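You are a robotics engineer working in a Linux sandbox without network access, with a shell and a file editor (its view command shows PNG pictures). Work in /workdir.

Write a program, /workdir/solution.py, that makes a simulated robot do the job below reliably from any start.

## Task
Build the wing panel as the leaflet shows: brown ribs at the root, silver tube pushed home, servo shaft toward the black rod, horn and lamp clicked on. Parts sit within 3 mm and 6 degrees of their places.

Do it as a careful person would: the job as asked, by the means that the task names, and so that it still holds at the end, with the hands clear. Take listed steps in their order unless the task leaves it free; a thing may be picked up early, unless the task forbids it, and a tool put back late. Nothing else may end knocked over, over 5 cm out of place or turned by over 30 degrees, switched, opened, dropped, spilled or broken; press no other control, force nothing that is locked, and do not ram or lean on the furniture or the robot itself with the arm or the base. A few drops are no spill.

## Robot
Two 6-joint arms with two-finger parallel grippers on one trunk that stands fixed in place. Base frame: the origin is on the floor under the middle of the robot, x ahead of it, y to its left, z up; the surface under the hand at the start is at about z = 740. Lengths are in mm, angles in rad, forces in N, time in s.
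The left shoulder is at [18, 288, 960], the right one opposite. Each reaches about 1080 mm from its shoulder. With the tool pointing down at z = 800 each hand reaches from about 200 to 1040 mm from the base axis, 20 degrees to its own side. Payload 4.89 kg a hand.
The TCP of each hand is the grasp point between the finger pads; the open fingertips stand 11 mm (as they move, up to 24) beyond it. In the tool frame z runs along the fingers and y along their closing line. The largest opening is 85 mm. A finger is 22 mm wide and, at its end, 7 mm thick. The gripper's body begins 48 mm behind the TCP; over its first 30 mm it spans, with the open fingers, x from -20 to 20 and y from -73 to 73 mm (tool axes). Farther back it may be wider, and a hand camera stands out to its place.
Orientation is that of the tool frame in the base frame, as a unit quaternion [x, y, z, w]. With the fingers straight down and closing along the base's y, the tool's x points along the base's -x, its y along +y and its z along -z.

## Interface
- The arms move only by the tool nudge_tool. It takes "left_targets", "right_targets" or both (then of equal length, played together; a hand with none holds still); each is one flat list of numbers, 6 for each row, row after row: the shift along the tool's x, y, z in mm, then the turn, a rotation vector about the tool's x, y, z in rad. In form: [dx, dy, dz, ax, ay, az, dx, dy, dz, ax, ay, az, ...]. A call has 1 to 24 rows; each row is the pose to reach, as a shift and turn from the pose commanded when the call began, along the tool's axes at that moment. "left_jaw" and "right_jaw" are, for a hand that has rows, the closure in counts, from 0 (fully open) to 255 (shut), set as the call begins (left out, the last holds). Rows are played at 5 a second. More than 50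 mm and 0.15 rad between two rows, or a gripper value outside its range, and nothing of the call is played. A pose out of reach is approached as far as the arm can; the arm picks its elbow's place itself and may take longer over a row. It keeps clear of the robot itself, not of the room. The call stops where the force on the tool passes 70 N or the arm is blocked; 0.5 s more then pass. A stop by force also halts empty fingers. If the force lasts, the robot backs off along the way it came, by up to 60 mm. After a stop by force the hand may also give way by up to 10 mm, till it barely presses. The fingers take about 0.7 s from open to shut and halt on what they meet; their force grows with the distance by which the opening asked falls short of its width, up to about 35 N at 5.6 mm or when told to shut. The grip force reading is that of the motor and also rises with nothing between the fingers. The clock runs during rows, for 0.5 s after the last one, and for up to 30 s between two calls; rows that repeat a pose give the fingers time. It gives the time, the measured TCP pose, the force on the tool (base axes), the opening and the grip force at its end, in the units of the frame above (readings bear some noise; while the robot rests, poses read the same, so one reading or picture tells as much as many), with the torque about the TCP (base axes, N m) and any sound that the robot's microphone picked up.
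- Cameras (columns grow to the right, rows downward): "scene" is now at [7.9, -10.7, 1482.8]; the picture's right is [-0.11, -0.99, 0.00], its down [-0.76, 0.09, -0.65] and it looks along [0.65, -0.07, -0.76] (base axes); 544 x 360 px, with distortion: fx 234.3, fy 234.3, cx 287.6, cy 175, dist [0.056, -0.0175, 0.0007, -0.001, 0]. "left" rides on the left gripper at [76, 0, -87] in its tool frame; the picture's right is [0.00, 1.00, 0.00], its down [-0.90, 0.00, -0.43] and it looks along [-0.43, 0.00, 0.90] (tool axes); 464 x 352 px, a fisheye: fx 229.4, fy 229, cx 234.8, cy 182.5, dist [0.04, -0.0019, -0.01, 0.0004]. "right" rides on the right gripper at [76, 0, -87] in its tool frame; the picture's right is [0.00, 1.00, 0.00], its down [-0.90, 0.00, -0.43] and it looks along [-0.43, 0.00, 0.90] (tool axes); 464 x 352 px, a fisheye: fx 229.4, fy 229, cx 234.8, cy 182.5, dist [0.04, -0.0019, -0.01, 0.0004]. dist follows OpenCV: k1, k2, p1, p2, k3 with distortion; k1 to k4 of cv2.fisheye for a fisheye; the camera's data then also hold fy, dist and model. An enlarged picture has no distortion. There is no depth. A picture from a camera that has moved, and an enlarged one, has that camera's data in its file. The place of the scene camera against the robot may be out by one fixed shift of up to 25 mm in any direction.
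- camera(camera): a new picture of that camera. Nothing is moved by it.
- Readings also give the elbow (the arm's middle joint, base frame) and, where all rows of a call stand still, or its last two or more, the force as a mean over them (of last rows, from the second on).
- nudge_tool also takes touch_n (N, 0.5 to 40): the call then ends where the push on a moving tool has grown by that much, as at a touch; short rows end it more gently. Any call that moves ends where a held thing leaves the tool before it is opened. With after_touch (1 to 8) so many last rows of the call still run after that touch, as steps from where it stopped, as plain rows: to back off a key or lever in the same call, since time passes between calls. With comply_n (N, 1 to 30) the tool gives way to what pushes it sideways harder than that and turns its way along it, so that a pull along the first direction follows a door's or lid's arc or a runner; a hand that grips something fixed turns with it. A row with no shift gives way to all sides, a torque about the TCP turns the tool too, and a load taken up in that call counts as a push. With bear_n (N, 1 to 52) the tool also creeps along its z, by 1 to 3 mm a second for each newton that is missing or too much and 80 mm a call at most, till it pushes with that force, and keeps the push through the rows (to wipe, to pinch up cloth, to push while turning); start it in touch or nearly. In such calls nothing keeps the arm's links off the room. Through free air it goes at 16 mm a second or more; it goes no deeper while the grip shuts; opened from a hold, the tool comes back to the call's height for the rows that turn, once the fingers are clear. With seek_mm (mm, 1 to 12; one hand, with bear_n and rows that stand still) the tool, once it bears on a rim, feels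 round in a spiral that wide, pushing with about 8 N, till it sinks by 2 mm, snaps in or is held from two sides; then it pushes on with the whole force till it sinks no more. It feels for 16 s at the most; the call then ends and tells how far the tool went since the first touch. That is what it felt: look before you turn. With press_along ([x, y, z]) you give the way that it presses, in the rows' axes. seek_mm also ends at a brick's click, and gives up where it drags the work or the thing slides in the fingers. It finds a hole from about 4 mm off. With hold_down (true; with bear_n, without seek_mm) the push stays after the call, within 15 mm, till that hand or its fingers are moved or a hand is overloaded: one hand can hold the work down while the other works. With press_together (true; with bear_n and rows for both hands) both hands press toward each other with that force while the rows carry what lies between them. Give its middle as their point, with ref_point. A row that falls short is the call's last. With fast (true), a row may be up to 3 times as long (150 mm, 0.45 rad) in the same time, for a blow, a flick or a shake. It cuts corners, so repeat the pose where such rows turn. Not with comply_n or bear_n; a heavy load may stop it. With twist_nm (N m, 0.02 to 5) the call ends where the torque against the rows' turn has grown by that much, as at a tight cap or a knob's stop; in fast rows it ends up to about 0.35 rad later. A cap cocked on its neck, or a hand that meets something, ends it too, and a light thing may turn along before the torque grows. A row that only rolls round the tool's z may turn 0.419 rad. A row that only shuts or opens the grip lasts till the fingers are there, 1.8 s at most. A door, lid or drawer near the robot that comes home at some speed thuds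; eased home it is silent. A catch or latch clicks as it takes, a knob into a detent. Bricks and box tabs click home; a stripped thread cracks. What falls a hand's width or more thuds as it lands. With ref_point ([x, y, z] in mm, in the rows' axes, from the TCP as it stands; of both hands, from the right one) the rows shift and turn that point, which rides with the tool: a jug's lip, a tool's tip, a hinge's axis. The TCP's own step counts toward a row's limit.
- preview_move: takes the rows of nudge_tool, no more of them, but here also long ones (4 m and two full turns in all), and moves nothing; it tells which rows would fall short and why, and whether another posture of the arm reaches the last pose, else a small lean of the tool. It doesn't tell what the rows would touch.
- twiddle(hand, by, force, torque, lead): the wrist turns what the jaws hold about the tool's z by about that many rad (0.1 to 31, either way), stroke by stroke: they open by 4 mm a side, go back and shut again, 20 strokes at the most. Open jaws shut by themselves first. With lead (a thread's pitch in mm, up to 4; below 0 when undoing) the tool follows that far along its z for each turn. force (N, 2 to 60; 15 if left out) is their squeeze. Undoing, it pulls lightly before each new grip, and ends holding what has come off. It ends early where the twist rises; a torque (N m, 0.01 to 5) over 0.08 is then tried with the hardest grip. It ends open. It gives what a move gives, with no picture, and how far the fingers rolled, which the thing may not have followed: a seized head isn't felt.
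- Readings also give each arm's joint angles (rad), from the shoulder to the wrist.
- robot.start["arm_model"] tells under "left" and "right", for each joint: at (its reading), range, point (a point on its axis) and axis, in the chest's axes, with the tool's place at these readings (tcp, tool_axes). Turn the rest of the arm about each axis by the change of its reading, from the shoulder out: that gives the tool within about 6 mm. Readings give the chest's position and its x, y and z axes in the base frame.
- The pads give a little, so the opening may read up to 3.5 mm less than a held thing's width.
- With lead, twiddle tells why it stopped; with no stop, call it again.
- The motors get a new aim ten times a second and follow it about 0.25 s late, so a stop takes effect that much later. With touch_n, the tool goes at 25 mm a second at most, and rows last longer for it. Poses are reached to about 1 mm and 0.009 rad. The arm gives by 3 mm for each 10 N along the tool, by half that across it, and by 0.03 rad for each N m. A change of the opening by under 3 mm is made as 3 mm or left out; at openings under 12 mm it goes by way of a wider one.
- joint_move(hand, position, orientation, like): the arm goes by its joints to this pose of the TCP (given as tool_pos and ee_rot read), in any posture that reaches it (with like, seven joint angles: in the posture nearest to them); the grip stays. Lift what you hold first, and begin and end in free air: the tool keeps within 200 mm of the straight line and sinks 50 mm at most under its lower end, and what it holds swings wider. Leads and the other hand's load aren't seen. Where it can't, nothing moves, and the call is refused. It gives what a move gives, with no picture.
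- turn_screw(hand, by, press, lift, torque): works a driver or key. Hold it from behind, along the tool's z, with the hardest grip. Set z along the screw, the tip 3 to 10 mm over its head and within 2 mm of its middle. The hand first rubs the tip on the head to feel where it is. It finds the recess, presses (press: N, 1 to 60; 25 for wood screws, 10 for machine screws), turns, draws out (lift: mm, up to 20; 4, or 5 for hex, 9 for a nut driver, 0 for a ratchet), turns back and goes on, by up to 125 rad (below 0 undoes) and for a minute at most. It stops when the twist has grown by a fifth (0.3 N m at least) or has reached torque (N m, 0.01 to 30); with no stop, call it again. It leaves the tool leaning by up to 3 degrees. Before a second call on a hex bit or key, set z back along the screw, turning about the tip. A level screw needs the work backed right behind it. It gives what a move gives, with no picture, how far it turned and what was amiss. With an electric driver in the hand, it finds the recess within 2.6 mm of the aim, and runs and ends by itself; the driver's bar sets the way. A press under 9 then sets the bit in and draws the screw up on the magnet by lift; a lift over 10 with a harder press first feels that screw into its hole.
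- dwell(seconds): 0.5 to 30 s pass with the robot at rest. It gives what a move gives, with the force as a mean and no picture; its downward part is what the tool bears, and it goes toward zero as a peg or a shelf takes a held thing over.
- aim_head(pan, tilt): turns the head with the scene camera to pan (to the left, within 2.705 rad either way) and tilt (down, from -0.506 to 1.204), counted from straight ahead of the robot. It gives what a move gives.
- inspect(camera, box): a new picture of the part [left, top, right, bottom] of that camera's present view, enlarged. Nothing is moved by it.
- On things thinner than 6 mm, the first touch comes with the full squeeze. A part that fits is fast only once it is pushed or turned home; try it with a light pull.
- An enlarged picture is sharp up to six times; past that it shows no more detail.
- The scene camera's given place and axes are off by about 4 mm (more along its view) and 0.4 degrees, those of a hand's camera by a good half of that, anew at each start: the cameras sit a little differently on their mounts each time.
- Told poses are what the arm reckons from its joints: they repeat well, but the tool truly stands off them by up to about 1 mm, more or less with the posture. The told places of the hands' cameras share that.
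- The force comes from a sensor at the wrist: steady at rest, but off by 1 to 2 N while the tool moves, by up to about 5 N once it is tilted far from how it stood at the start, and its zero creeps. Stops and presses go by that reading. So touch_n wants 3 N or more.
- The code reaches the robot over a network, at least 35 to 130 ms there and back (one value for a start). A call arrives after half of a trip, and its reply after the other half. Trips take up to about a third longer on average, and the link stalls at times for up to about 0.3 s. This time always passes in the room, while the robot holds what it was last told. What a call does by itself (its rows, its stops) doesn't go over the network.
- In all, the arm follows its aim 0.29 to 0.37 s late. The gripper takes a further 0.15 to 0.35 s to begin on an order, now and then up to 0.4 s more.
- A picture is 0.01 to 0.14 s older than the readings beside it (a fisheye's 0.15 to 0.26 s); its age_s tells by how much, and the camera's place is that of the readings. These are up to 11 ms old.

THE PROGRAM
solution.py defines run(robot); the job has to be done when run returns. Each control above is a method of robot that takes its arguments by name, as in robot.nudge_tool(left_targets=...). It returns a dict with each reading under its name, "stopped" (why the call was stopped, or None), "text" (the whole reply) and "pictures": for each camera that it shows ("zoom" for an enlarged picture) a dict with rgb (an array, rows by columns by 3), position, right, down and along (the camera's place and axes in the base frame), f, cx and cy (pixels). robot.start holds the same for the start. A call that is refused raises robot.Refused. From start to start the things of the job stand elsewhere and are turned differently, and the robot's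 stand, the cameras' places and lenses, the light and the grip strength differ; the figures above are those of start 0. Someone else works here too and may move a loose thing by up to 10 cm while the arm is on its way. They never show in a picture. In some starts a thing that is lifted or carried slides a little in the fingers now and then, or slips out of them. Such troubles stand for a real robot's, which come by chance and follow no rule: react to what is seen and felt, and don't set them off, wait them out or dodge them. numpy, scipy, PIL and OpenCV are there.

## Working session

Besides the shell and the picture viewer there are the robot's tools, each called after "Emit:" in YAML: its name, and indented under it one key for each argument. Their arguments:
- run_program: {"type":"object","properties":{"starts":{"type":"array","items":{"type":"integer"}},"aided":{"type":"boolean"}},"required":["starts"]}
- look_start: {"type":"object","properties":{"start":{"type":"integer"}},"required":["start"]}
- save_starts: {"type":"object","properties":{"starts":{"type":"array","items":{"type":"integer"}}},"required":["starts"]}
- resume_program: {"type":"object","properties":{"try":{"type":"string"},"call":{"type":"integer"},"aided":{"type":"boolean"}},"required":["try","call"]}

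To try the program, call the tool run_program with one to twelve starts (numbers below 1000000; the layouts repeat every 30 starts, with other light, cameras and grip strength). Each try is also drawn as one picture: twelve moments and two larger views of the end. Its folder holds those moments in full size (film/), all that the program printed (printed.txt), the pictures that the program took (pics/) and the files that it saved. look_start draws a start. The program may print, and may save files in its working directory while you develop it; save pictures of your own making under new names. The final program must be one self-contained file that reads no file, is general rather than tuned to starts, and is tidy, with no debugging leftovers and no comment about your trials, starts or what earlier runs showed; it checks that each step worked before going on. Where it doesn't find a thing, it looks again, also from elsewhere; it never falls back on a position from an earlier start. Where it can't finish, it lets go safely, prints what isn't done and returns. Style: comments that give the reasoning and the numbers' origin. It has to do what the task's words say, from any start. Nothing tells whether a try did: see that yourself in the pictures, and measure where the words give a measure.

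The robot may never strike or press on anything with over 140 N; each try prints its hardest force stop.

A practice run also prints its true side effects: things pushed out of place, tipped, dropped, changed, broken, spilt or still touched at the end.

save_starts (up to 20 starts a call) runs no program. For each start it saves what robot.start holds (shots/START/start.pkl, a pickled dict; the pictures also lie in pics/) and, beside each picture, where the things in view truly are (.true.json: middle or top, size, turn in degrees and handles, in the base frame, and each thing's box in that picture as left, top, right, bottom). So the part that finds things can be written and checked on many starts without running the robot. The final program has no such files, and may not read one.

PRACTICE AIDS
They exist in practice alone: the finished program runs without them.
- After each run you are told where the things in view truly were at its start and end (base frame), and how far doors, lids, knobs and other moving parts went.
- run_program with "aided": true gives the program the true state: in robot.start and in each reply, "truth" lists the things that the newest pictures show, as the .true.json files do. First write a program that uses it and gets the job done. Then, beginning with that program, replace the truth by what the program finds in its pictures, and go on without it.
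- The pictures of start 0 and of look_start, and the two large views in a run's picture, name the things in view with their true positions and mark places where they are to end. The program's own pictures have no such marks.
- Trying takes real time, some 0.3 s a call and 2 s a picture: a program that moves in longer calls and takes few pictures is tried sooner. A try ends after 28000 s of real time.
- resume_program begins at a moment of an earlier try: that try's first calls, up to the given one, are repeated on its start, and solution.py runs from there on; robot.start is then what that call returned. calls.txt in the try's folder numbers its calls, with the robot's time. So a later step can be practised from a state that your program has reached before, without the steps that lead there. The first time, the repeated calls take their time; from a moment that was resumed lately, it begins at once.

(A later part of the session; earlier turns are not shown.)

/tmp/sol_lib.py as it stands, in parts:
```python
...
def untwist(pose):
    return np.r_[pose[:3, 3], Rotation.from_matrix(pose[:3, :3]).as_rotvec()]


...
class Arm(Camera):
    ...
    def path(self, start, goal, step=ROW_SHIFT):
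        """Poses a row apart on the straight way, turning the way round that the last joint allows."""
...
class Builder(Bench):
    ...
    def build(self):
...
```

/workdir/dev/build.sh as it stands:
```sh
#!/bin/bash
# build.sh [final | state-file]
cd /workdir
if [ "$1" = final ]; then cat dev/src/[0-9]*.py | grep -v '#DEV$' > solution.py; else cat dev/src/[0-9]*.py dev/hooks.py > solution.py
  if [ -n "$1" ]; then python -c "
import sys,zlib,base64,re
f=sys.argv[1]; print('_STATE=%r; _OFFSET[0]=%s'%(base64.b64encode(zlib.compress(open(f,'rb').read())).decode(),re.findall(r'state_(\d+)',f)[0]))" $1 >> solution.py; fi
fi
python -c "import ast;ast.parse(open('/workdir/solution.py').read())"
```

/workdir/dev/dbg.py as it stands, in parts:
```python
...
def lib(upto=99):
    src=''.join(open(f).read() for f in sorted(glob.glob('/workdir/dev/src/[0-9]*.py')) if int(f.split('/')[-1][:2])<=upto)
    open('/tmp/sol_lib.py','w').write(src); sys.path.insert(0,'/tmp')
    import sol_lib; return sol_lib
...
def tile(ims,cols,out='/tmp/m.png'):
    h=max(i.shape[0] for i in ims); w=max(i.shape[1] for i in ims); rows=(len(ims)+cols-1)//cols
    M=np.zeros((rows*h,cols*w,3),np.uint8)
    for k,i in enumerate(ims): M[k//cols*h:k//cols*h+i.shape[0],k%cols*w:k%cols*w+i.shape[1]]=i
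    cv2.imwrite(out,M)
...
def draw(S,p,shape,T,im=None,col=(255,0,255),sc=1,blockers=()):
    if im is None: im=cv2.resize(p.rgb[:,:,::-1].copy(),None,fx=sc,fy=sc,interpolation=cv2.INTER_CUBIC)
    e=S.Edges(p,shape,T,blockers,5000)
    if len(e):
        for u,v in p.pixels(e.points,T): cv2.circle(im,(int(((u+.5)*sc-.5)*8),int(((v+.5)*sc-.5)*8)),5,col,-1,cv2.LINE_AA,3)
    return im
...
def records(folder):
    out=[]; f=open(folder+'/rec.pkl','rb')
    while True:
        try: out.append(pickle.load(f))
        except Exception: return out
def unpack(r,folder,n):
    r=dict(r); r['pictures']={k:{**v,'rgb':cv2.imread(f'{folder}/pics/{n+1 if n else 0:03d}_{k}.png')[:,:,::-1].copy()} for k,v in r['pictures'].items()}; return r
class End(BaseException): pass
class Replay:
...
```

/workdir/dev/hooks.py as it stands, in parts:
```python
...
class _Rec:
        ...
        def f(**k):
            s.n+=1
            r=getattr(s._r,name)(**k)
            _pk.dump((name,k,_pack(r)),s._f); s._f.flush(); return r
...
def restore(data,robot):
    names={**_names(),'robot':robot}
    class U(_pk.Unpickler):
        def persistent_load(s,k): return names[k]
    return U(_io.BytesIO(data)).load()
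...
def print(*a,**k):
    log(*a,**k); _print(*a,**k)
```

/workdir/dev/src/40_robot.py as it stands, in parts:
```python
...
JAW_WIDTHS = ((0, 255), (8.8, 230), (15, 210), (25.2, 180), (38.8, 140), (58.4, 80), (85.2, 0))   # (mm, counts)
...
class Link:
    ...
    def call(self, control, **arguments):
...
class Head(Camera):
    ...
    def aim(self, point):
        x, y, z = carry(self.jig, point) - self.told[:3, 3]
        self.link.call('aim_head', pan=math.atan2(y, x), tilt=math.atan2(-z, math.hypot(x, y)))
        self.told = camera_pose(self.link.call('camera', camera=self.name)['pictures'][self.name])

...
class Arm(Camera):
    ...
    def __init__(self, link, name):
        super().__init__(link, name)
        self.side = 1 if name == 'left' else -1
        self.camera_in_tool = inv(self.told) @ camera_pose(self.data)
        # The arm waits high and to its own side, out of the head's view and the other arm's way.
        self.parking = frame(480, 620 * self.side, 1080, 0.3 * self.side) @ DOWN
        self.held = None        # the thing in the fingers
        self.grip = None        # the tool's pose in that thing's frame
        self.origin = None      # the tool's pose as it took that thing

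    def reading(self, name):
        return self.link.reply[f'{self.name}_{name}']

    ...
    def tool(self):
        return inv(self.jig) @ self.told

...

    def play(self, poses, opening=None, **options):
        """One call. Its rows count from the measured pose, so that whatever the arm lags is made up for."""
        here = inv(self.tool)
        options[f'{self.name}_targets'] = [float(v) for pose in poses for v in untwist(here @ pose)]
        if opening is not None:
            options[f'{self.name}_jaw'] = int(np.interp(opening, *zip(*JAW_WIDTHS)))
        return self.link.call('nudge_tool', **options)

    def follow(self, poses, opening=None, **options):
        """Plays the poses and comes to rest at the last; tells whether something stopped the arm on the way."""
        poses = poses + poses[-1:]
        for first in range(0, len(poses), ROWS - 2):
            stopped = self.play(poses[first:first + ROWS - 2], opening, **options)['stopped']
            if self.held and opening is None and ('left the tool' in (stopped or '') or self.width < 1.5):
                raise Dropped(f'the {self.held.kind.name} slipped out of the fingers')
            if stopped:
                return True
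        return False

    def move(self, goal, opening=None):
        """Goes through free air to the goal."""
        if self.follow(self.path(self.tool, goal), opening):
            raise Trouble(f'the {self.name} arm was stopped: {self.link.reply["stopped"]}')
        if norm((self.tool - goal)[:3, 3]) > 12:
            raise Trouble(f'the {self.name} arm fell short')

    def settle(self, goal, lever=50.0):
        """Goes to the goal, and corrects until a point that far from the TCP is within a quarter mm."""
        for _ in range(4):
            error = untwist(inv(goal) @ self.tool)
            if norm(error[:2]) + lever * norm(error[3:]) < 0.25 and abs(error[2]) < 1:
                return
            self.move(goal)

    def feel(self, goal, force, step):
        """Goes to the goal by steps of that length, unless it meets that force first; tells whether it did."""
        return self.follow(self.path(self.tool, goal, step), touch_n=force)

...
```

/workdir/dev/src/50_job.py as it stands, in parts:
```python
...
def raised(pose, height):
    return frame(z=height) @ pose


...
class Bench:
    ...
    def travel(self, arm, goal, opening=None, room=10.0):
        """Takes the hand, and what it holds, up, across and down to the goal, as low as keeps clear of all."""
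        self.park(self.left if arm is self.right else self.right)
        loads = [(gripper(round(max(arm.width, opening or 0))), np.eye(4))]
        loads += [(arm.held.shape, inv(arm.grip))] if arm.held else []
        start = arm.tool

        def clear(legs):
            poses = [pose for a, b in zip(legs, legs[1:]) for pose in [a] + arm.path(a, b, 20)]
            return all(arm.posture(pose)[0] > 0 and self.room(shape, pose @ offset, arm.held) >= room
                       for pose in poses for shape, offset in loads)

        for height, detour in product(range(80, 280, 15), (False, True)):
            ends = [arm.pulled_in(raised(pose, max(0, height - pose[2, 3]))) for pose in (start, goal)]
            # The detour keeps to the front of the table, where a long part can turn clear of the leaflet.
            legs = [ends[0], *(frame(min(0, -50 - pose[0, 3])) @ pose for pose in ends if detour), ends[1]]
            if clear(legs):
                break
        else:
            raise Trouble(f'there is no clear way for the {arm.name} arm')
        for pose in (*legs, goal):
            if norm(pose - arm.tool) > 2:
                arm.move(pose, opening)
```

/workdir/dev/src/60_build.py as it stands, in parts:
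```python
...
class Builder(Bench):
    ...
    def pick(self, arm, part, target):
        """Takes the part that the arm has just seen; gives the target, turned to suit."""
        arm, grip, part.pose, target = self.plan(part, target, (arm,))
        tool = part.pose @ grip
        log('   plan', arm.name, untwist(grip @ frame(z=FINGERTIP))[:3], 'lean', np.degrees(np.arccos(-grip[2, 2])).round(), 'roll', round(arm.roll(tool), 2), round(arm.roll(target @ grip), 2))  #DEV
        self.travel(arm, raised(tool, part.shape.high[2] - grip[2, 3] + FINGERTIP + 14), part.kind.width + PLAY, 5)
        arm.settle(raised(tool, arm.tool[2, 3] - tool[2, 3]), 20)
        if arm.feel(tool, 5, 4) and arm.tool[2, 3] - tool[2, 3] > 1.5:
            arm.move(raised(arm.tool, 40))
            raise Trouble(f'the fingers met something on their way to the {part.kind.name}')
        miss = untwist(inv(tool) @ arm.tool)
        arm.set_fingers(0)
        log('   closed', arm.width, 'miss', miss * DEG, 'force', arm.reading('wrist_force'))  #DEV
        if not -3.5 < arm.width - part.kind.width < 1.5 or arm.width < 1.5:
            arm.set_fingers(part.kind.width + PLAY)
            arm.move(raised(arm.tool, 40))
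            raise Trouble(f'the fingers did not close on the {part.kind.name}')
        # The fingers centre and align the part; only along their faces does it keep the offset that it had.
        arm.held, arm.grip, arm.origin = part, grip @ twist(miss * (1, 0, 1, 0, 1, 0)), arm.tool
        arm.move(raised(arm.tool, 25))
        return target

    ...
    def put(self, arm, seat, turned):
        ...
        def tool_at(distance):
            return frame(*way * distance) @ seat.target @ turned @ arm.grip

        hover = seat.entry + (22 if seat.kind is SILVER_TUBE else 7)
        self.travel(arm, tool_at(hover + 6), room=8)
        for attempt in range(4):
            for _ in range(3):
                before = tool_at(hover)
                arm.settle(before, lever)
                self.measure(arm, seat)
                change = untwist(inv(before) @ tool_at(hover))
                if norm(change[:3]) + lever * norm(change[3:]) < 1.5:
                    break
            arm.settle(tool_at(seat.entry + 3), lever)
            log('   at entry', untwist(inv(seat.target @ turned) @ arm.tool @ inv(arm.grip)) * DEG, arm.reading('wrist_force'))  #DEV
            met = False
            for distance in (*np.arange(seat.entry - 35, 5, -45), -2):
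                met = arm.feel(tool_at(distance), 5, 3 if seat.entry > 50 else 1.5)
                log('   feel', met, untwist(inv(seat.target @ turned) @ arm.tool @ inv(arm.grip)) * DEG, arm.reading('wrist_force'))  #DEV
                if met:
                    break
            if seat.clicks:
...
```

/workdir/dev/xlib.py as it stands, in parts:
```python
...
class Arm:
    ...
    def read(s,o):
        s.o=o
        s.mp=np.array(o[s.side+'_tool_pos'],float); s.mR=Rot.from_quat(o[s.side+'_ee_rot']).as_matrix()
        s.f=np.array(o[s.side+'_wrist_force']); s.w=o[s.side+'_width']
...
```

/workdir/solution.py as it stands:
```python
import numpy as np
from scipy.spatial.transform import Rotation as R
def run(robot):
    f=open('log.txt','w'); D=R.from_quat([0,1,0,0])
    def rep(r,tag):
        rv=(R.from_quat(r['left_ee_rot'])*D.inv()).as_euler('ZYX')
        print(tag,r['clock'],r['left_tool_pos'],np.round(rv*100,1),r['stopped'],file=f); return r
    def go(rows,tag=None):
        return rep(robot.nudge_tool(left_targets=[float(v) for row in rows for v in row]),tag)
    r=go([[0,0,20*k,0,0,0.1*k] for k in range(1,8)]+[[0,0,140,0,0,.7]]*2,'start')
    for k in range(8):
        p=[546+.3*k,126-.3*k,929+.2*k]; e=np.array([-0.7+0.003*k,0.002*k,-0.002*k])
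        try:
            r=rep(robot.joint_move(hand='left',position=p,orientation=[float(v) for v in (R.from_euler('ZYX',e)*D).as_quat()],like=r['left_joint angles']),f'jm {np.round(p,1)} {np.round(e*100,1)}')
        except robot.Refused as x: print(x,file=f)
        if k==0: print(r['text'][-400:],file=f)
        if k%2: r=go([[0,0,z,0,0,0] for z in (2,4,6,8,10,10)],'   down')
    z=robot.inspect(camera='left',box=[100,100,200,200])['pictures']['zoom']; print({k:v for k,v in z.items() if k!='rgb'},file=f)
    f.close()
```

```bash
cd /workdir && cat runs/017_start0/log.txt
```

```text
start 2.5 [546.3, 126.0, 929.1] [-69.6   0.4   0.1] None
jm [546. 126. 929.] [-70.   0.  -0.] 3.3 [546.2, 126.0, 929.2] [-69.6   0.4   0.1] None
 -391.8, 998.1]
right_ee_rot: [0.0, 1.0, 0.0, 0.001]
right_wrist_force: [-0.2, -0.1, 0.0]
right_moment: [0.0, -0.02, 0.0]
right_width: 85.2
right_gripper_force: 0.1
right_joint angles: [-0.25, -0.131, 0.0, 2.072, 1.941, 1.571, -0.251]
right_elbow: [8.1, -398.9, 1381.0]
chest position: [-0.1, 0.2, 959.9]
chest axes: [[1.0, 0.0, 0.0], [0.0, 1.0, 0.0], [0.0, 0.0, 1.0]]
head pan, tilt: [-0.113, 0.864]
jm [546.3 125.7 929.2] [-69.7   0.2  -0.2] 4.2 [546.2, 126.0, 929.1] [-69.6   0.4   0.1] None
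   down 6.0 [546.2, 126.2, 919.7] [-69.6   0.4   0.1] None
jm [546.6 125.4 929.4] [-69.4   0.4  -0.4] 6.9 [546.9, 125.2, 929.2] [-69.6   0.4   0.1] None
jm [546.9 125.1 929.6] [-69.1   0.6  -0.6] 7.8 [546.9, 125.2, 929.0] [-69.6   0.4   0.1] None
   down 9.6 [547.0, 125.1, 919.7] [-69.6   0.4   0.1] None
jm [547.2 124.8 929.8] [-68.8   0.8  -0.8] 10.5 [546.9, 125.2, 930.1] [-68.5   1.1  -0.6] None
jm [547.5 124.5 930. ] [-68.5   1.   -1. ] 11.4 [547.0, 125.1, 930.0] [-68.8   1.1  -0.6] None
   down 13.2 [547.4, 124.4, 919.6] [-68.8   1.1  -0.6] None
jm [547.8 124.2 930.2] [-68.2   1.2  -1.2] 14.1 [547.8, 124.6, 929.9] [-67.7   1.2  -1.5] None
jm [548.1 123.9 930.4] [-67.9   1.4  -1.4] 15.0 [548.1, 124.4, 930.0] [-67.9   1.2  -1.5] None
   down 16.8 [548.1, 124.3, 921.0] [-67.9   1.2  -1.5] None
{'position': array([ 491.1,  172.6, 1007.9]), 'right': array([ 0.6285,  0.7777, -0.0143]), 'down': array([ 0.7094, -0.5656,  0.4205]), 'along': array([ 0.3189, -0.2745, -0.9072]), 'f': 870.8, 'cx': 597.1, 'cy': 377.9, 'age_s': 0.162}
```

```bash
cd /workdir && python - <<'EOF'
p='/workdir/dev/src/40_robot.py'; s=open(p).read()
s=s.replace("""        self.held = None        # the thing in the fingers
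""","""        self.aim = self.told    # the commanded pose, from which rows count; in the base frame
        self.held = None        # the thing in the fingers
""")
a=s.index("    def play(self"); b=s.index("    def follow(self")
s=s[:a]+'''    def play(self, poses, opening=None, **options):
        """One call of rows. A stop leaves the arm commanded to where it is."""
        rows = [untwist(inv(self.aim) @ self.jig @ pose) for pose in poses]
        options[f'{self.name}_targets'] = [float(v) for row in rows for v in row]
        if opening is not None:
            options[f'{self.name}_jaw'] = int(np.interp(opening, *zip(*JAW_WIDTHS)))
        reply = self.link.call('nudge_tool', **options)
        self.aim = self.told if reply['stopped'] else self.jig @ poses[-1]
        return reply

    def resync(self):
        """Commands the present pose outright, in free air.

        After a stop the commanded pose is known only as finely as the readings, and a long way magnifies that.
        With it known, the arm is off by no more than half of its steps, which are 1 mm and 0.01 rad."""
        self.aim = self.told
        self.link.call('joint_move', hand=self.name, position=self.aim[:3, 3].tolist(),
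                       orientation=Rotation.from_matrix(self.aim[:3, :3]).as_quat().tolist(),
                       like=self.reading('joint angles'))

'''+s[b:]
a=s.index("    def settle(self"); b=s.index("    def feel(self")
s=s[:a]+s[b:]
open(p,'w').write(s)
p='/workdir/dev/src/50_job.py'; s=open(p).read()
s=s.replace("""        for pose in (*legs, goal):
            if norm(pose - arm.tool) > 2:
                arm.move(pose, opening)
""","""        if norm(legs[0] - start) > 2:
            arm.move(legs[0])
        arm.resync()
        for before, pose in zip(legs, (*legs[1:], goal)):
            if norm(pose - before) > 0.01 or opening:
                arm.move(pose, opening)
""")
open(p,'w').write(s)
p='/workdir/dev/src/60_build.py'; s=open(p).read()
s=s.replace("""        arm.settle(raised(tool, arm.tool[2, 3] - tool[2, 3]), 20)
""","")
s=s.replace("arm.settle(before, lever)","arm.move(before)").replace("arm.settle(tool_at(seat.entry + 3), lever)","arm.move(tool_at(seat.entry + 3))")
open(p,'w').write(s)
EOF
grep -n "settle" dev/src/*.py; dev/build.sh
```

```text
(no output)
```

Emit:
run_program:
  starts: [6,0]
  aided: true

```text
start 6: the program ran to its end; ended at 773 s after 621 calls; force stops 0; side effects: none; picture: runs/018_start6/film.png
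truly, at the start (base frame, mm): spruce spar middle [427.0, 116.0, 757.0], turned -89.0 degrees; spruce spar middle [461.0, 116.0, 757.0], turned -89.0 degrees; spruce spar middle [495.0, 117.0, 757.0], turned -89.0 degrees; plywood rib middle [670.0, -275.0, 759.0], turned -90.0 degrees; plywood rib middle [670.0, -185.0, 759.0], turned -90.0 degrees; plywood rib middle [670.0, -335.0, 759.0], turned -90.0 degrees; balsa rib middle [670.0, -155.0, 759.0], turned -90.0 degrees; balsa rib middle [670.0, -245.0, 759.0], turned -90.0 degrees; balsa rib middle [670.0, -305.0, 759.0], turned -90.0 degrees; balsa rib middle [670.0, -215.0, 759.0], turned -90.0 degrees; white wing tip middle [513.0, -250.0, 757.0], turned 148.0 degrees; carbon rod middle [649.0, 517.0, 757.0], turned -5.0 degrees; aluminium joiner tube middle [646.0, 481.0, 758.0], turned -5.0 degrees; trailing edge strip middle [653.0, 560.0, 756.0], turned -5.0 degrees; servo mount middle [662.0, 422.0, 747.0], turned 70.0 degrees; aileron servo middle [585.0, 361.0, 757.0], turned 81.0 degrees
truly, at the end (base frame, mm): spruce spar middle [678.0, 103.0, 787.0], turned -90.0 degrees; spruce spar middle [618.0, 103.0, 795.0], turned -90.0 degrees; spruce spar middle [618.0, 101.0, 773.0], turned -90.0 degrees; plywood rib middle [643.0, 220.0, 784.0], turned -90.0 degrees; plywood rib middle [643.0, 265.0, 784.0], turned -90.0 degrees; plywood rib middle [643.0, 175.0, 784.0], turned -90.0 degrees; balsa rib middle [643.0, 130.0, 784.0], turned -90.0 degrees; balsa rib middle [644.0, 15.0, 784.0], turned -90.0 degrees; balsa rib middle [644.0, -25.0, 784.0], turned -90.0 degrees; balsa rib middle [643.0, 85.0, 784.0], turned -90.0 degrees; white wing tip middle [644.0, -72.0, 787.0], turned -90.0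 degrees; carbon rod middle [572.0, 102.0, 788.0], turned -90.0 degrees; aluminium joiner tube middle [640.0, 225.0, 783.0], turned -90.0 degrees; trailing edge strip middle [741.0, 108.0, 772.0], turned -90.0 degrees; servo mount middle [649.0, 49.0, 793.0], turned -90.0 degrees; aileron servo middle [649.0, 49.0, 797.0], turned 0.0 degrees
horn: the horn is not seen in the fingers
horn: the horn is not seen in the fingers

start 0: the program ran to its end; ended at 745 s after 651 calls; force stops 0; side effects: wg mount is still touched; picture: runs/018_start0/film.png
truly, at the start (base frame, mm): spruce spar middle [545.0, -56.0, 757.0], turned -89.0 degrees; spruce spar middle [579.0, -56.0, 757.0], turned -89.0 degrees; spruce spar middle [613.0, -55.0, 757.0], turned -89.0 degrees; plywood rib middle [756.0, -426.0, 759.0], turned -93.0 degrees; plywood rib middle [761.0, -336.0, 759.0], turned -93.0 degrees; plywood rib middle [752.0, -486.0, 759.0], turned -93.0 degrees; balsa rib middle [763.0, -306.0, 759.0], turned -93.0 degrees; balsa rib middle [758.0, -396.0, 759.0], turned -93.0 degrees; balsa rib middle [754.0, -456.0, 759.0], turned -93.0 degrees; balsa rib middle [759.0, -366.0, 759.0], turned -93.0 degrees; white wing tip middle [756.0, -569.0, 757.0], turned -76.0 degrees; carbon rod middle [676.0, 358.0, 757.0], turned -3.0 degrees; aluminium joiner tube middle [675.0, 322.0, 758.0], turned -3.0 degrees; trailing edge strip middle [678.0, 401.0, 756.0], turned -3.0 degrees; servo mount middle [988.0, 221.0, 747.0], turned 86.0 degrees; aileron servo middle [784.0, 216.0, 757.0], turned 16.0 degrees
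truly, at the end (base frame, mm): spruce spar middle [778.0, -47.0, 787.0], turned -90.0 degrees; spruce spar middle [718.0, -46.0, 795.0], turned -90.0 degrees; spruce spar middle [718.0, -50.0, 773.0], turned -90.0 degrees; plywood rib middle [743.0, 70.0, 784.0], turned -90.0 degrees; plywood rib middle [743.0, 115.0, 784.0], turned -90.0 degrees; plywood rib middle [743.0, 25.0, 784.0], turned -90.0 degrees; balsa rib middle [743.0, -19.0, 784.0], turned -90.0 degrees; balsa rib middle [743.0, -135.0, 784.0], turned -90.0 degrees; balsa rib middle [743.0, -175.0, 784.0], turned -90.0 degrees; balsa rib middle [743.0, -65.0, 784.0], turned -90.0 degrees; white wing tip middle [743.0, -222.0, 787.0], turned -90.0 degrees; carbon rod middle [672.0, -48.0, 788.0], turned -90.0 degrees; aluminium joiner tube middle [740.0, 75.0, 783.0], turned 90.0 degrees; trailing edge strip middle [841.0, -42.0, 772.0], turned -90.0 degrees; servo mount middle [707.0, -333.0, 757.0], turned 0.0 degrees; aileron servo middle [784.0, 216.0, 757.0], turned 16.0 degrees
rib 1: the brown rib slipped out of the fingers
rib 1: the brown rib slipped out of the fingers
silver tube: the fingers did not close on the silver tube
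silver tube: the fingers did not close on the silver tube
silver tube: the fingers did not close on the silver tube
servo mount: the servo mount does not go home
servo mount: the left arm fell short
nudge_tool was refused: row 1 steps farther than a row can; nothing moved
```

```bash
cd /workdir; sed -n '/== trailing edge/,$p' runs/018_start6/log.txt | cut -c1-330
```

```text
== trailing edge call 361 t 431.5
     ways [0.78, 0.73]
   sight [-1.47 -0.06  0.04  0.01 -0.    0.01] 0.66
   plan left [-44.5   0.   -2. ] lean 0.0 roll -0.58 -1.38
   closed 25.2 miss [ 0.28 -0.56 -0.32 -0.12 -0.19  0.03] force [-0.4, -0.5, -0.1]
   held [ 0.82  0.13  0.24  0.15 -0.09 -0.02] 0.71 [0.69, 0.68] jig [618.56 265.11 739.46   0.06  -0.01  -0.06]
   at entry [ 0.4  -0.04 10.22  0.06 -0.04 -0.28] [0.0, -0.9, 0.0]
   feel True [-0.03  0.06  0.85  0.06 -0.2  -0.28] [-0.2, -0.8, 1.4]
   placed [ 0.12  0.88  0.69  0.64 -0.06  0.08] 0.74
== black rod call 390 t 465.7
     ways [0.48, 0.44]
   sight [-1.59 -0.15 -0.02 -0.    0.01  0.33] 0.35
   plan left [ 6.5  0.  -1. ] lean 0.0 roll -0.47 -1.25
   closed 5.4 miss [-0.11 -0.19  0.21 -0.29 -0.12 -0.14] force [0.1, 0.0, 0.1]
   held [-0.16  0.31 -0.43 -0.04  0.06 -0.23] 0.58 [0.66, 0.52] jig [618.74 264.67 739.37   0.06  -0.01  -0.1 ]
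   at entry [ 0.25  0.17 11.07 -0.27 -0.09 -0.29] [-0.5, -0.8, -0.1]
   feel False [ 0.    0.3  -0.82 -0.19 -0.01 -0.29] [-1.7, -0.5, 2.9]
   placed [-0.32 -0.12 -0.04  0.24  0.09  0.13] 0.62
== silver tube call 419 t 499.8
     ways [0.51, 0.51]
   sight [ -2.86  -0.75  -0.01  -0.    -0.01 179.04] 0.47
   plan left [87.  0.  1.] lean 0.0 roll -0.49 -1.61
   closed 7.5 miss [-0.25  0.44 -0.01 -0.06 -0.22 -0.03] force [-0.7, -0.4, 0.1]
   held [-0.09 -0.63  0.51  0.06 -0.48  0.41] 0.46 [0.13, 0.54] jig [618.97 264.73 739.36   0.06  -0.01  -0.1 ]
   held [ 0.23 -0.22  0.05  0.02 -0.07 -0.08] 0.49 [0.17, 0.56] jig [618.97 264.73 739.36   0.06  -0.01  -0.1 ]
   at entry [137.89   0.2    0.37   0.09   0.1    0.03] [-0.5, 0.0, -0.3]
   feel False [100.16  -0.4    0.13   0.01   0.19   0.03] [-0.5, 0.0, -0.6]
   feel False [55.46 -0.13  0.08  0.17  0.19  0.11] [-0.1, 0.0, -0.4]
   feel False [10.33 -0.13  0.25  0.09  0.27  0.03] [-0.4, 0.4, -0.1]
   feel False [-1.27 -0.45  0.46  0.09  0.27  0.03] [0.1, 4.1, -0.3]
   placed [-1.75  0.63 -0.26 -0.04  0.56 -1.02] 0.47
== servo mount call 454 t 547.3
     ways [0.46, 0.35]
   sight [ 0.86 -0.32 -0.15 -0.03  0.15 -0.17] 0.42
   plan left [0. 0. 3.] lean 0.0 roll 2.56 0.37
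   closed 23.1 miss [ 0.08 -0.57 -0.22 -0.11 -0.04 -0.02] force [-0.9, -0.5, 0.5]
   held [ 0.54 -0.62  0.03 -0.04 -0.33 -0.06] 0.35 [0.35] jig [619.02 265.18 739.51   0.06  -0.01  -0.06]
   spars [ 0.55 -0.    0.   -0.   -0.    0.  ]
   at entry [ 0.44  0.2  15.53 -0.1  -0.4   0.  ] [-0.9, -0.5, 0.0]
   feel True [ 0.29  0.09  0.33 -0.1  -0.28  0.  ] [-0.5, -0.3, 0.6]
   placed [-0.02  0.27  0.19 -0.33 -0.2   0.04] 0.5
== servo call 479 t 584.0
     ways [0.46, 0.42, 0.18, 0.36, 0.36, 0.36, 0.18, 0.42]
   sight [ 0.1   1.   -0.05 -0.05  0.05  1.11] 0.42
   plan left [-3.   0.  21.5] lean 0.0 roll 1.28 0.37
   closed 13.6 miss [-0.21 -0.21  0.37  0.08 -0.01  0.06] force [-1.0, -0.5, -0.1]
   held [  7.08  -0.35   0.3    0.21 -10.65  -0.05] 0.35 [0.35] jig [619.14 265.14 739.54   0.06  -0.01  -0.08]
   base [-0.05 -0.04 -0.02 -0.06  0.19 -0.1 ]
   held [-5.41 -0.27 -0.31  0.29  9.57 -0.27] 0.48 [0.48] jig [618.99 265.05 739.4    0.06  -0.01  -0.08]
   base [ 0.09  0.08  0.    0.01  0.06 -0.04]
   held [-0.38  0.36 -0.59 -0.04  0.79  0.31] 0.42 [0.42] jig [618.86 265.09 739.32   0.06  -0.01  -0.08]
   base [-0.17 -0.08  0.    0.04  0.18 -0.06]
   at entry [-0.03 -0.41 23.46  0.09  0.08  0.27] [-0.6, 0.3, 0.1]
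   feel True [ 0.74 -0.2   1.48  0.09 -0.15  0.27] [-0.6, -0.1, 1.3]
   placed [ 1.94 -0.12  4.37  0.37 -5.55  0.34] 0.45
== lamp call 509 t 619.0
     ways [0.7, 0.65, 0.65, 0.66, 0.66, 0.66, 0.66, 0.65]
   sight [-0.08  0.05  0.    0.03 -0.03  2.16] 0.66
   plan right [0. 0. 2.] lean 0.0 roll 0.03 -0.35
   closed 12.9 miss [-0.07 -0.12  0.26  0.13 -0.05  0.03] force [0.3, 0.4, 0.9]
   held [ 0.5  -0.05 -0.29 -0.1  -2.12 -0.  ] 0.46 [0.46] jig [619.17 265.06 739.59   0.09  -0.    -0.23]
   base [ 0.68  0.21 -0.05  0.17 -0.18  0.71]
   at entry [-0.29 -0.09  9.46 -0.19 -0.01 -0.08] [-0.1, 1.1, 0.2]
   feel False [ 0.21 -0.01  0.46 -0.19 -0.01 -0.08] [0.2, -0.3, 4.5]
   press 12 [ 0.31 -0.01 -0.74 -0.19 -0.01 -0.08] [0.1, 0.8, 1.6] 
   press 20 [ 0.36  0.04 -1.64 -0.08 -0.13  0.04] [-0.2, 0.2, 2.2] 
   press 28 [ 0.62  0.33 -1.74 -0.08 -0.24  0.04] [-5.1, -2.2, 23.3] 
   placed [ 0.24  0.21 -0.83  0.53 -0.6   1.12] 0.78
== horn call 538 t 661.5
     ways [0.59, 0.48, 0.29, 0.31, 0.31, 0.27, 0.3, 0.48]
   sight [-0.56  0.9  -0.08 -0.01 -0.02 -0.35] 0.55
   plan left [0.  0.  1.8] lean 0.0 roll 1.13 0.39
   closed 10.9 miss [ 0.34 -0.05  0.36 -0.03 -0.08 -0.25] force [-0.5, -0.7, 0.2]
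   held [ 9.85 -0.39  0.17  0.02  1.11  0.3 ] 0.19 [0.19] jig [619.07 265.22 739.55   0.06  -0.01  -0.08]
horn: the horn is not seen in the fingers
     ways [0.59, 0.55, 0.24, 0.27, 0.31, 0.28, 0.29, 0.44]
   sight [ 0.03 -0.15 -0.07 -0.   -0.02  0.03] 0.55
   plan left [0.  0.  1.8] lean 0.0 roll 1.13 0.39
   closed 10.9 miss [ 0.37 -0.36  0.39 -0.   -0.06  0.03] force [-0.4, 0.1, -0.1]
   held [ 9.9  -0.82  0.41  0.35  1.22  1.38] 0.18 [0.18] jig [619.08 265.12 739.64   0.06  -0.01  -0.08]
horn: the horn is not seen in the fingers
     ways [0.58, 0.54, 0.3, 0.35, 0.35, 0.33, 0.3, 0.47]
   sight [-0.98 -0.11 -0.09  0.01 -0.04 -0.01] 0.54
   plan left [0.  0.  1.8] lean 0.0 roll 1.13 0.39
   closed 10.9 miss [-0.24  0.04 -0.4   0.01 -0.02 -0.01] force [-0.6, -0.6, 0.2]
   held [-0.2  -0.56 -0.09  0.11  1.01 -0.17] 0.34 [0.34] jig [618.91 265.3  739.53   0.06  -0.01  -0.09]
   base [-0.18  0.04  0.03 -0.    0.48 -0.56]
   at entry [ 0.42  0.21  8.44  0.26  0.15 -0.06] [-0.7, -0.1, 0.0]
   feel True [-0.53 -0.06  2.    0.14  0.15 -0.06] [-1.0, -0.5, 1.2]
   press 12 [ 0.64 -0.45  1.5   0.14  0.15 -0.06] [-0.9, -0.6, 2.9] 
   press 20 [-0.49 -0.06 -0.    0.14 -0.08 -0.06] [-0.6, -0.2, 3.8] 
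   press 28 [ 1.18 -0.96 -0.62 -0.31 -0.54  0.07] [-1.9, 0.7, 25.0] 
   placed [ 1.08 -0.8  -0.   -0.14  5.66  0.2 ] 0.69
```

View /workdir/runs/018_start6/film.png

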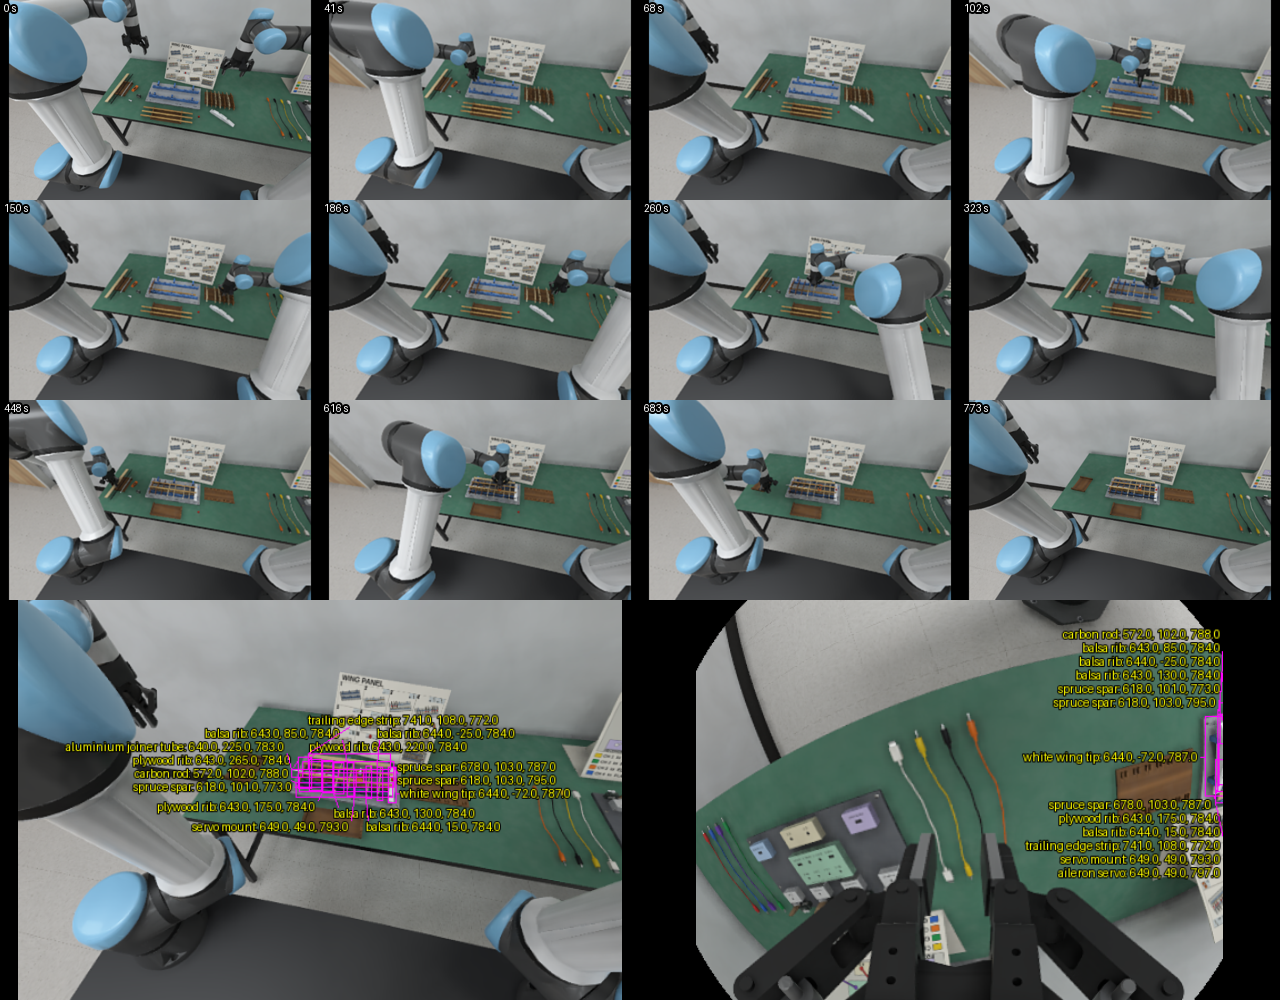

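```bash
cd /workdir && cat > dev/rp.py <<'EOF'
"""rp.py folder state_call upto [cols] [scale] [tags]: replays a part of a run with the present code, drawing the fits"""
import sys,os,glob,importlib.util; sys.path.insert(0,'/workdir/dev')
from dbg import *
def devlib():
    src=''.join(open(f).read() for f in sorted(glob.glob('/workdir/dev/src/[0-9]*.py')))+open('/workdir/dev/hooks.py').read()
    open('/tmp/sol_dev.py','w').write(src); sys.path.insert(0,'/tmp')
    import sol_dev; sol_dev.log=sol_dev.print=print; return sol_dev
def load(S,folder,call,upto=None,base=0):
    r=Replay(folder,upto); r.n=call-base
    b=S.restore(open(f'{folder}/state_{call}.pkl','rb').read(),r); return b
if __name__=='__main__':
    S=devlib(); folder=sys.argv[1]; call=int(sys.argv[2]); upto=int(sys.argv[3]); cols=int(sys.argv[4]) if len(sys.argv)>4 else 4
    sc=float(sys.argv[5]) if len(sys.argv)>5 else 1; tags=sys.argv[6].split(',') if len(sys.argv)>6 else None
    base=min(int(f.split('_')[-1][:-4]) for f in glob.glob(folder+'/state_*.pkl')); base=base if records(folder)[0][2].get('clock',0)>1 else 0
    b=load(S,folder,call,upto-base,base); ims=[]
    def show(n,tag,pictures,items):
        if tags and tag not in tags: return
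        for p in pictures:
            im=None
            for (sh,T,bl),c in zip(items,((255,0,255),(0,255,255))): im=draw(S,p,sh,T,im,c,sc,bl)
            cv2.putText(im,f'{b.link.robot.n+base} {tag}',(3,14),0,.5,(0,0,255),1); ims.append(im)
    S.SHOW[0]=show
    try: b.build()
    except (End,S.Trouble) as e: print(e)
    if ims: tile(ims,cols)
EOF
python dev/rp.py runs/018_start6 454 537 4 1 held,placed >/dev/null; python - <<'EOF'
import sys; sys.path.insert(0,'/workdir/dev')
from dbg import *
R=records('/workdir/runs/018_start6')
for n,(name,k,r) in enumerate(R):
    t=[l for l in r['text'].split('\n') if not l.startswith(('clock','left','right','chest','head'))]
    if name=='nudge_tool' and t and n>470: print(n,k.get('touch_n'),t)
EOF
```

```text
474 5 ["stopped in row 13 (left hand): the force on the tool changed by as much as was asked; the commanded pose now lies on the row's line, as far along as the tool got"]
504 5 ["stopped in row 18 (left hand): the force on the tool changed by as much as was asked; the commanded pose now lies on the row's line, as far along as the tool got"]
531 12 ['heard: snap', "stopped in row 7 (right hand): the force on the tool changed by as much as was asked; the commanded pose now lies on the row's line, as far along as the tool got"]
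532 20 ["stopped in row 9 (right hand): the force on the tool changed by as much as was asked; the commanded pose now lies on the row's line, as far along as the tool got"]
611 5 ["stopped in row 8 (left hand): the force on the tool changed by as much as was asked; the commanded pose now lies on the row's line, as far along as the tool got"]
612 12 ["stopped in row 7 (left hand): the force on the tool changed by as much as was asked; the commanded pose now lies on the row's line, as far along as the tool got"]
613 20 ['heard: snap', "stopped in row 9 (left hand): the force on the tool changed by as much as was asked; the commanded pose now lies on the row's line, as far along as the tool got"]
```

View /tmp/m.png

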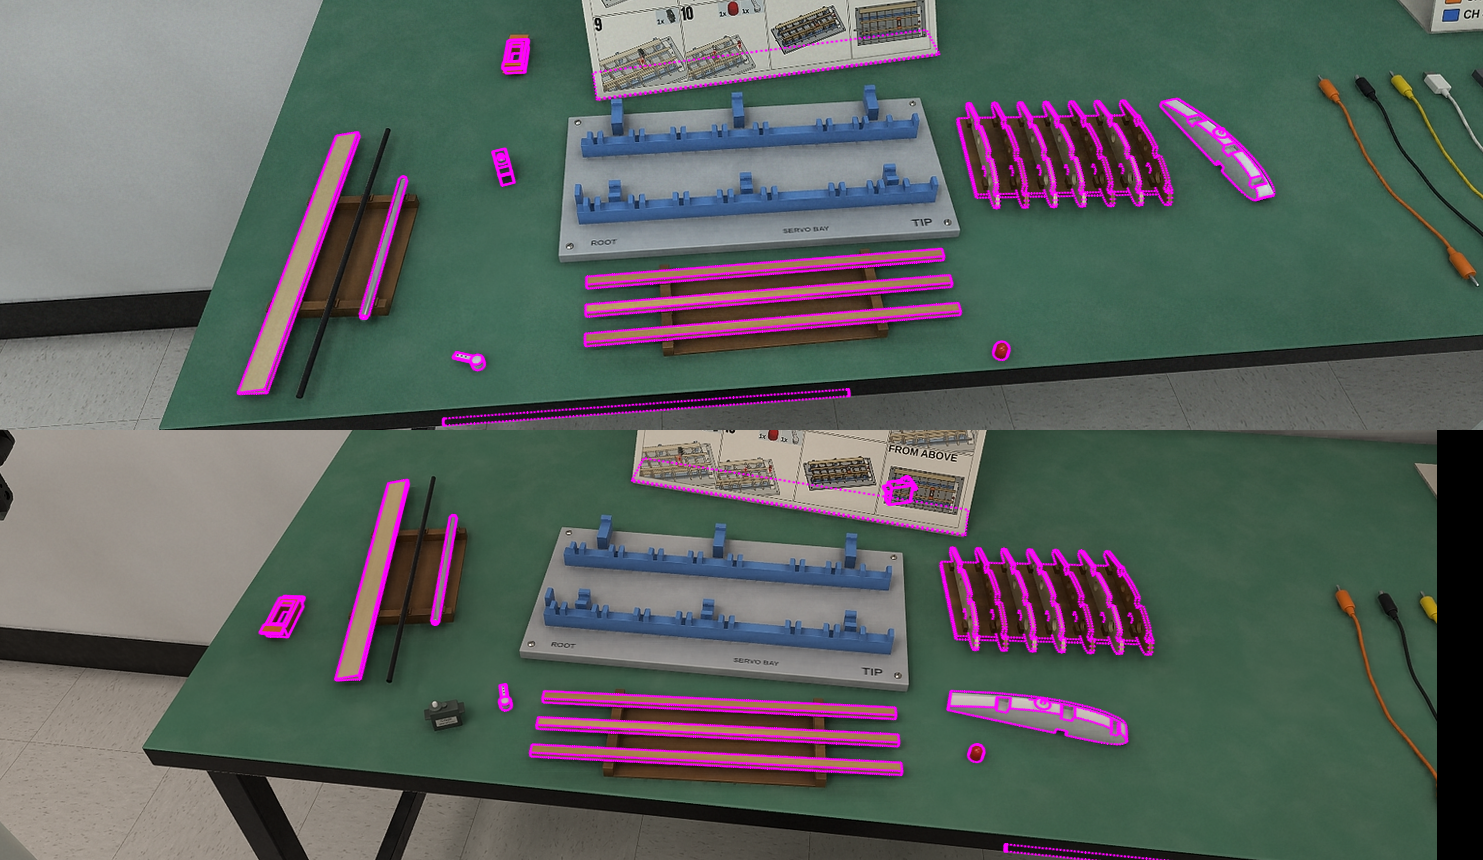

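```bash
cd /workdir && rm /tmp/m.png; python dev/rp.py runs/018_start6 454 537 4 1 held,placed 2>&1 | tail -8 | cut -c1-200
```

```text
== servo mount call 454 t 547.3
     ways [0.12, 0.07]
   sight [ 2.6   9.83 -0.   -0.01  0.01 -0.13] 0.08
diverged at 460: nudge_tool vs joint_move
```

```bash
cd /workdir && ls runs/018_start6/pics | grep png | sed -n '1,8p;100,112p' | tr '\n' ' '; sed -n '1,8p;452,462p' runs/018_start6/calls.txt; python - <<'EOF'
import sys; sys.path.insert(0,'/workdir/dev')
from dbg import *
R=records('/workdir/runs/018_start6')
print([(n,list(r['pictures'])) for n,(name,k,r) in enumerate(R) if r['pictures']][:8], [(n,name,list(r['pictures'])) for n,(name,k,r) in enumerate(R) if 450<n<462])
EOF
ls runs/018_start6/pics | grep png | grep '^4[56]' | tr '\n' ' '
```

```text
000_left.png 000_right.png 000_scene.png 007_scene.png 008_zoom.png 009_zoom.png 011_scene.png 012_zoom.png 374_zoom.png 378_zoom.png 391_zoom.png 392_zoom.png 399_zoom.png 400_zoom.png 404_zoom.png 408_zoom.png 422_zoom.png 423_zoom.png 429_zoom.png 430_zoom.png 434_zoom.png 1 1.1 s nudge_tool
2 3.5 s nudge_tool
3 4.6 s nudge_tool
4 7.5 s nudge_tool
5 8.8 s aim_head
6 8.8 s camera
7 8.9 s inspect
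8 9.4 s inspect
452 547.3 s nudge_tool
453 547.4 s inspect
454 547.5 s inspect
455 548.7 s joint_move
456 553.8 s nudge_tool
457 556.9 s nudge_tool
458 557.9 s nudge_tool
459 558.0 s inspect
460 559.2 s joint_move
461 560.3 s nudge_tool
462 561.4 s nudge_tool
[(0, ['scene', 'right', 'left']), (6, ['scene']), (7, ['zoom']), (8, ['zoom']), (10, ['scene']), (11, ['zoom']), (12, ['zoom']), (13, ['zoom'])] [(451, 'nudge_tool', []), (452, 'nudge_tool', []), (453, 'inspect', ['zoom']), (454, 'inspect', ['zoom']), (455, 'joint_move', []), (456, 'nudge_tool', []), (457, 'nudge_tool', []), (458, 'nudge_tool', []), (459, 'inspect', ['zoom']), (460, 'joint_move', []), (461, 'nudge_tool', [])]
452_zoom.png 453_zoom.png 460_zoom.png 461_zoom.png 465_zoom.png 469_zoom.png 
```

```bash
cd /workdir && python - <<'EOF'
p='dev/dbg.py'; s=open(p).read()
a=s.index("def unpack("); b=s.index("class End")
s=s[:a]+'''_files={}
def picfiles(folder):
    if folder not in _files:
        R=records(folder); files=sorted((f for f in glob.glob(folder+'/pics/*.png') if f.split('/')[-1][0].isdigit() and not f.split('/')[-1].startswith('000_')),key=lambda f:int(f.split('/')[-1].split('_')[0]))
        ns=[n for n,(name,k,r) in enumerate(R) if n and r['pictures']]
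        _files[folder]=dict(zip(ns[::-1],files[::-1])) if len(files)!=len(ns) else dict(zip(ns,files))
    return _files[folder]
def unpack(r,folder,n):
    def rgb(k):
        im=cv2.imread(picfiles(folder)[n] if n else f'{folder}/pics/000_{k}.png'); return None if im is None else im[:,:,::-1].copy()
    r=dict(r); r['pictures']={k:{**v,'rgb':rgb(k)} for k,v in r['pictures'].items()}; return r
'''+s[b:]
open(p,'w').write(s)
EOF
python dev/rp.py runs/018_start6 454 537 4 1 held,placed 2>&1 | tail -3 | cut -c1-200
```

```text
   press 20 [ 0.36  0.04 -1.64 -0.08 -0.13  0.04] [-0.2, 0.2, 2.2] 
   press 28 [ 0.62  0.33 -1.74 -0.08 -0.24  0.04] [-5.1, -2.2, 23.3] 
end of record
```

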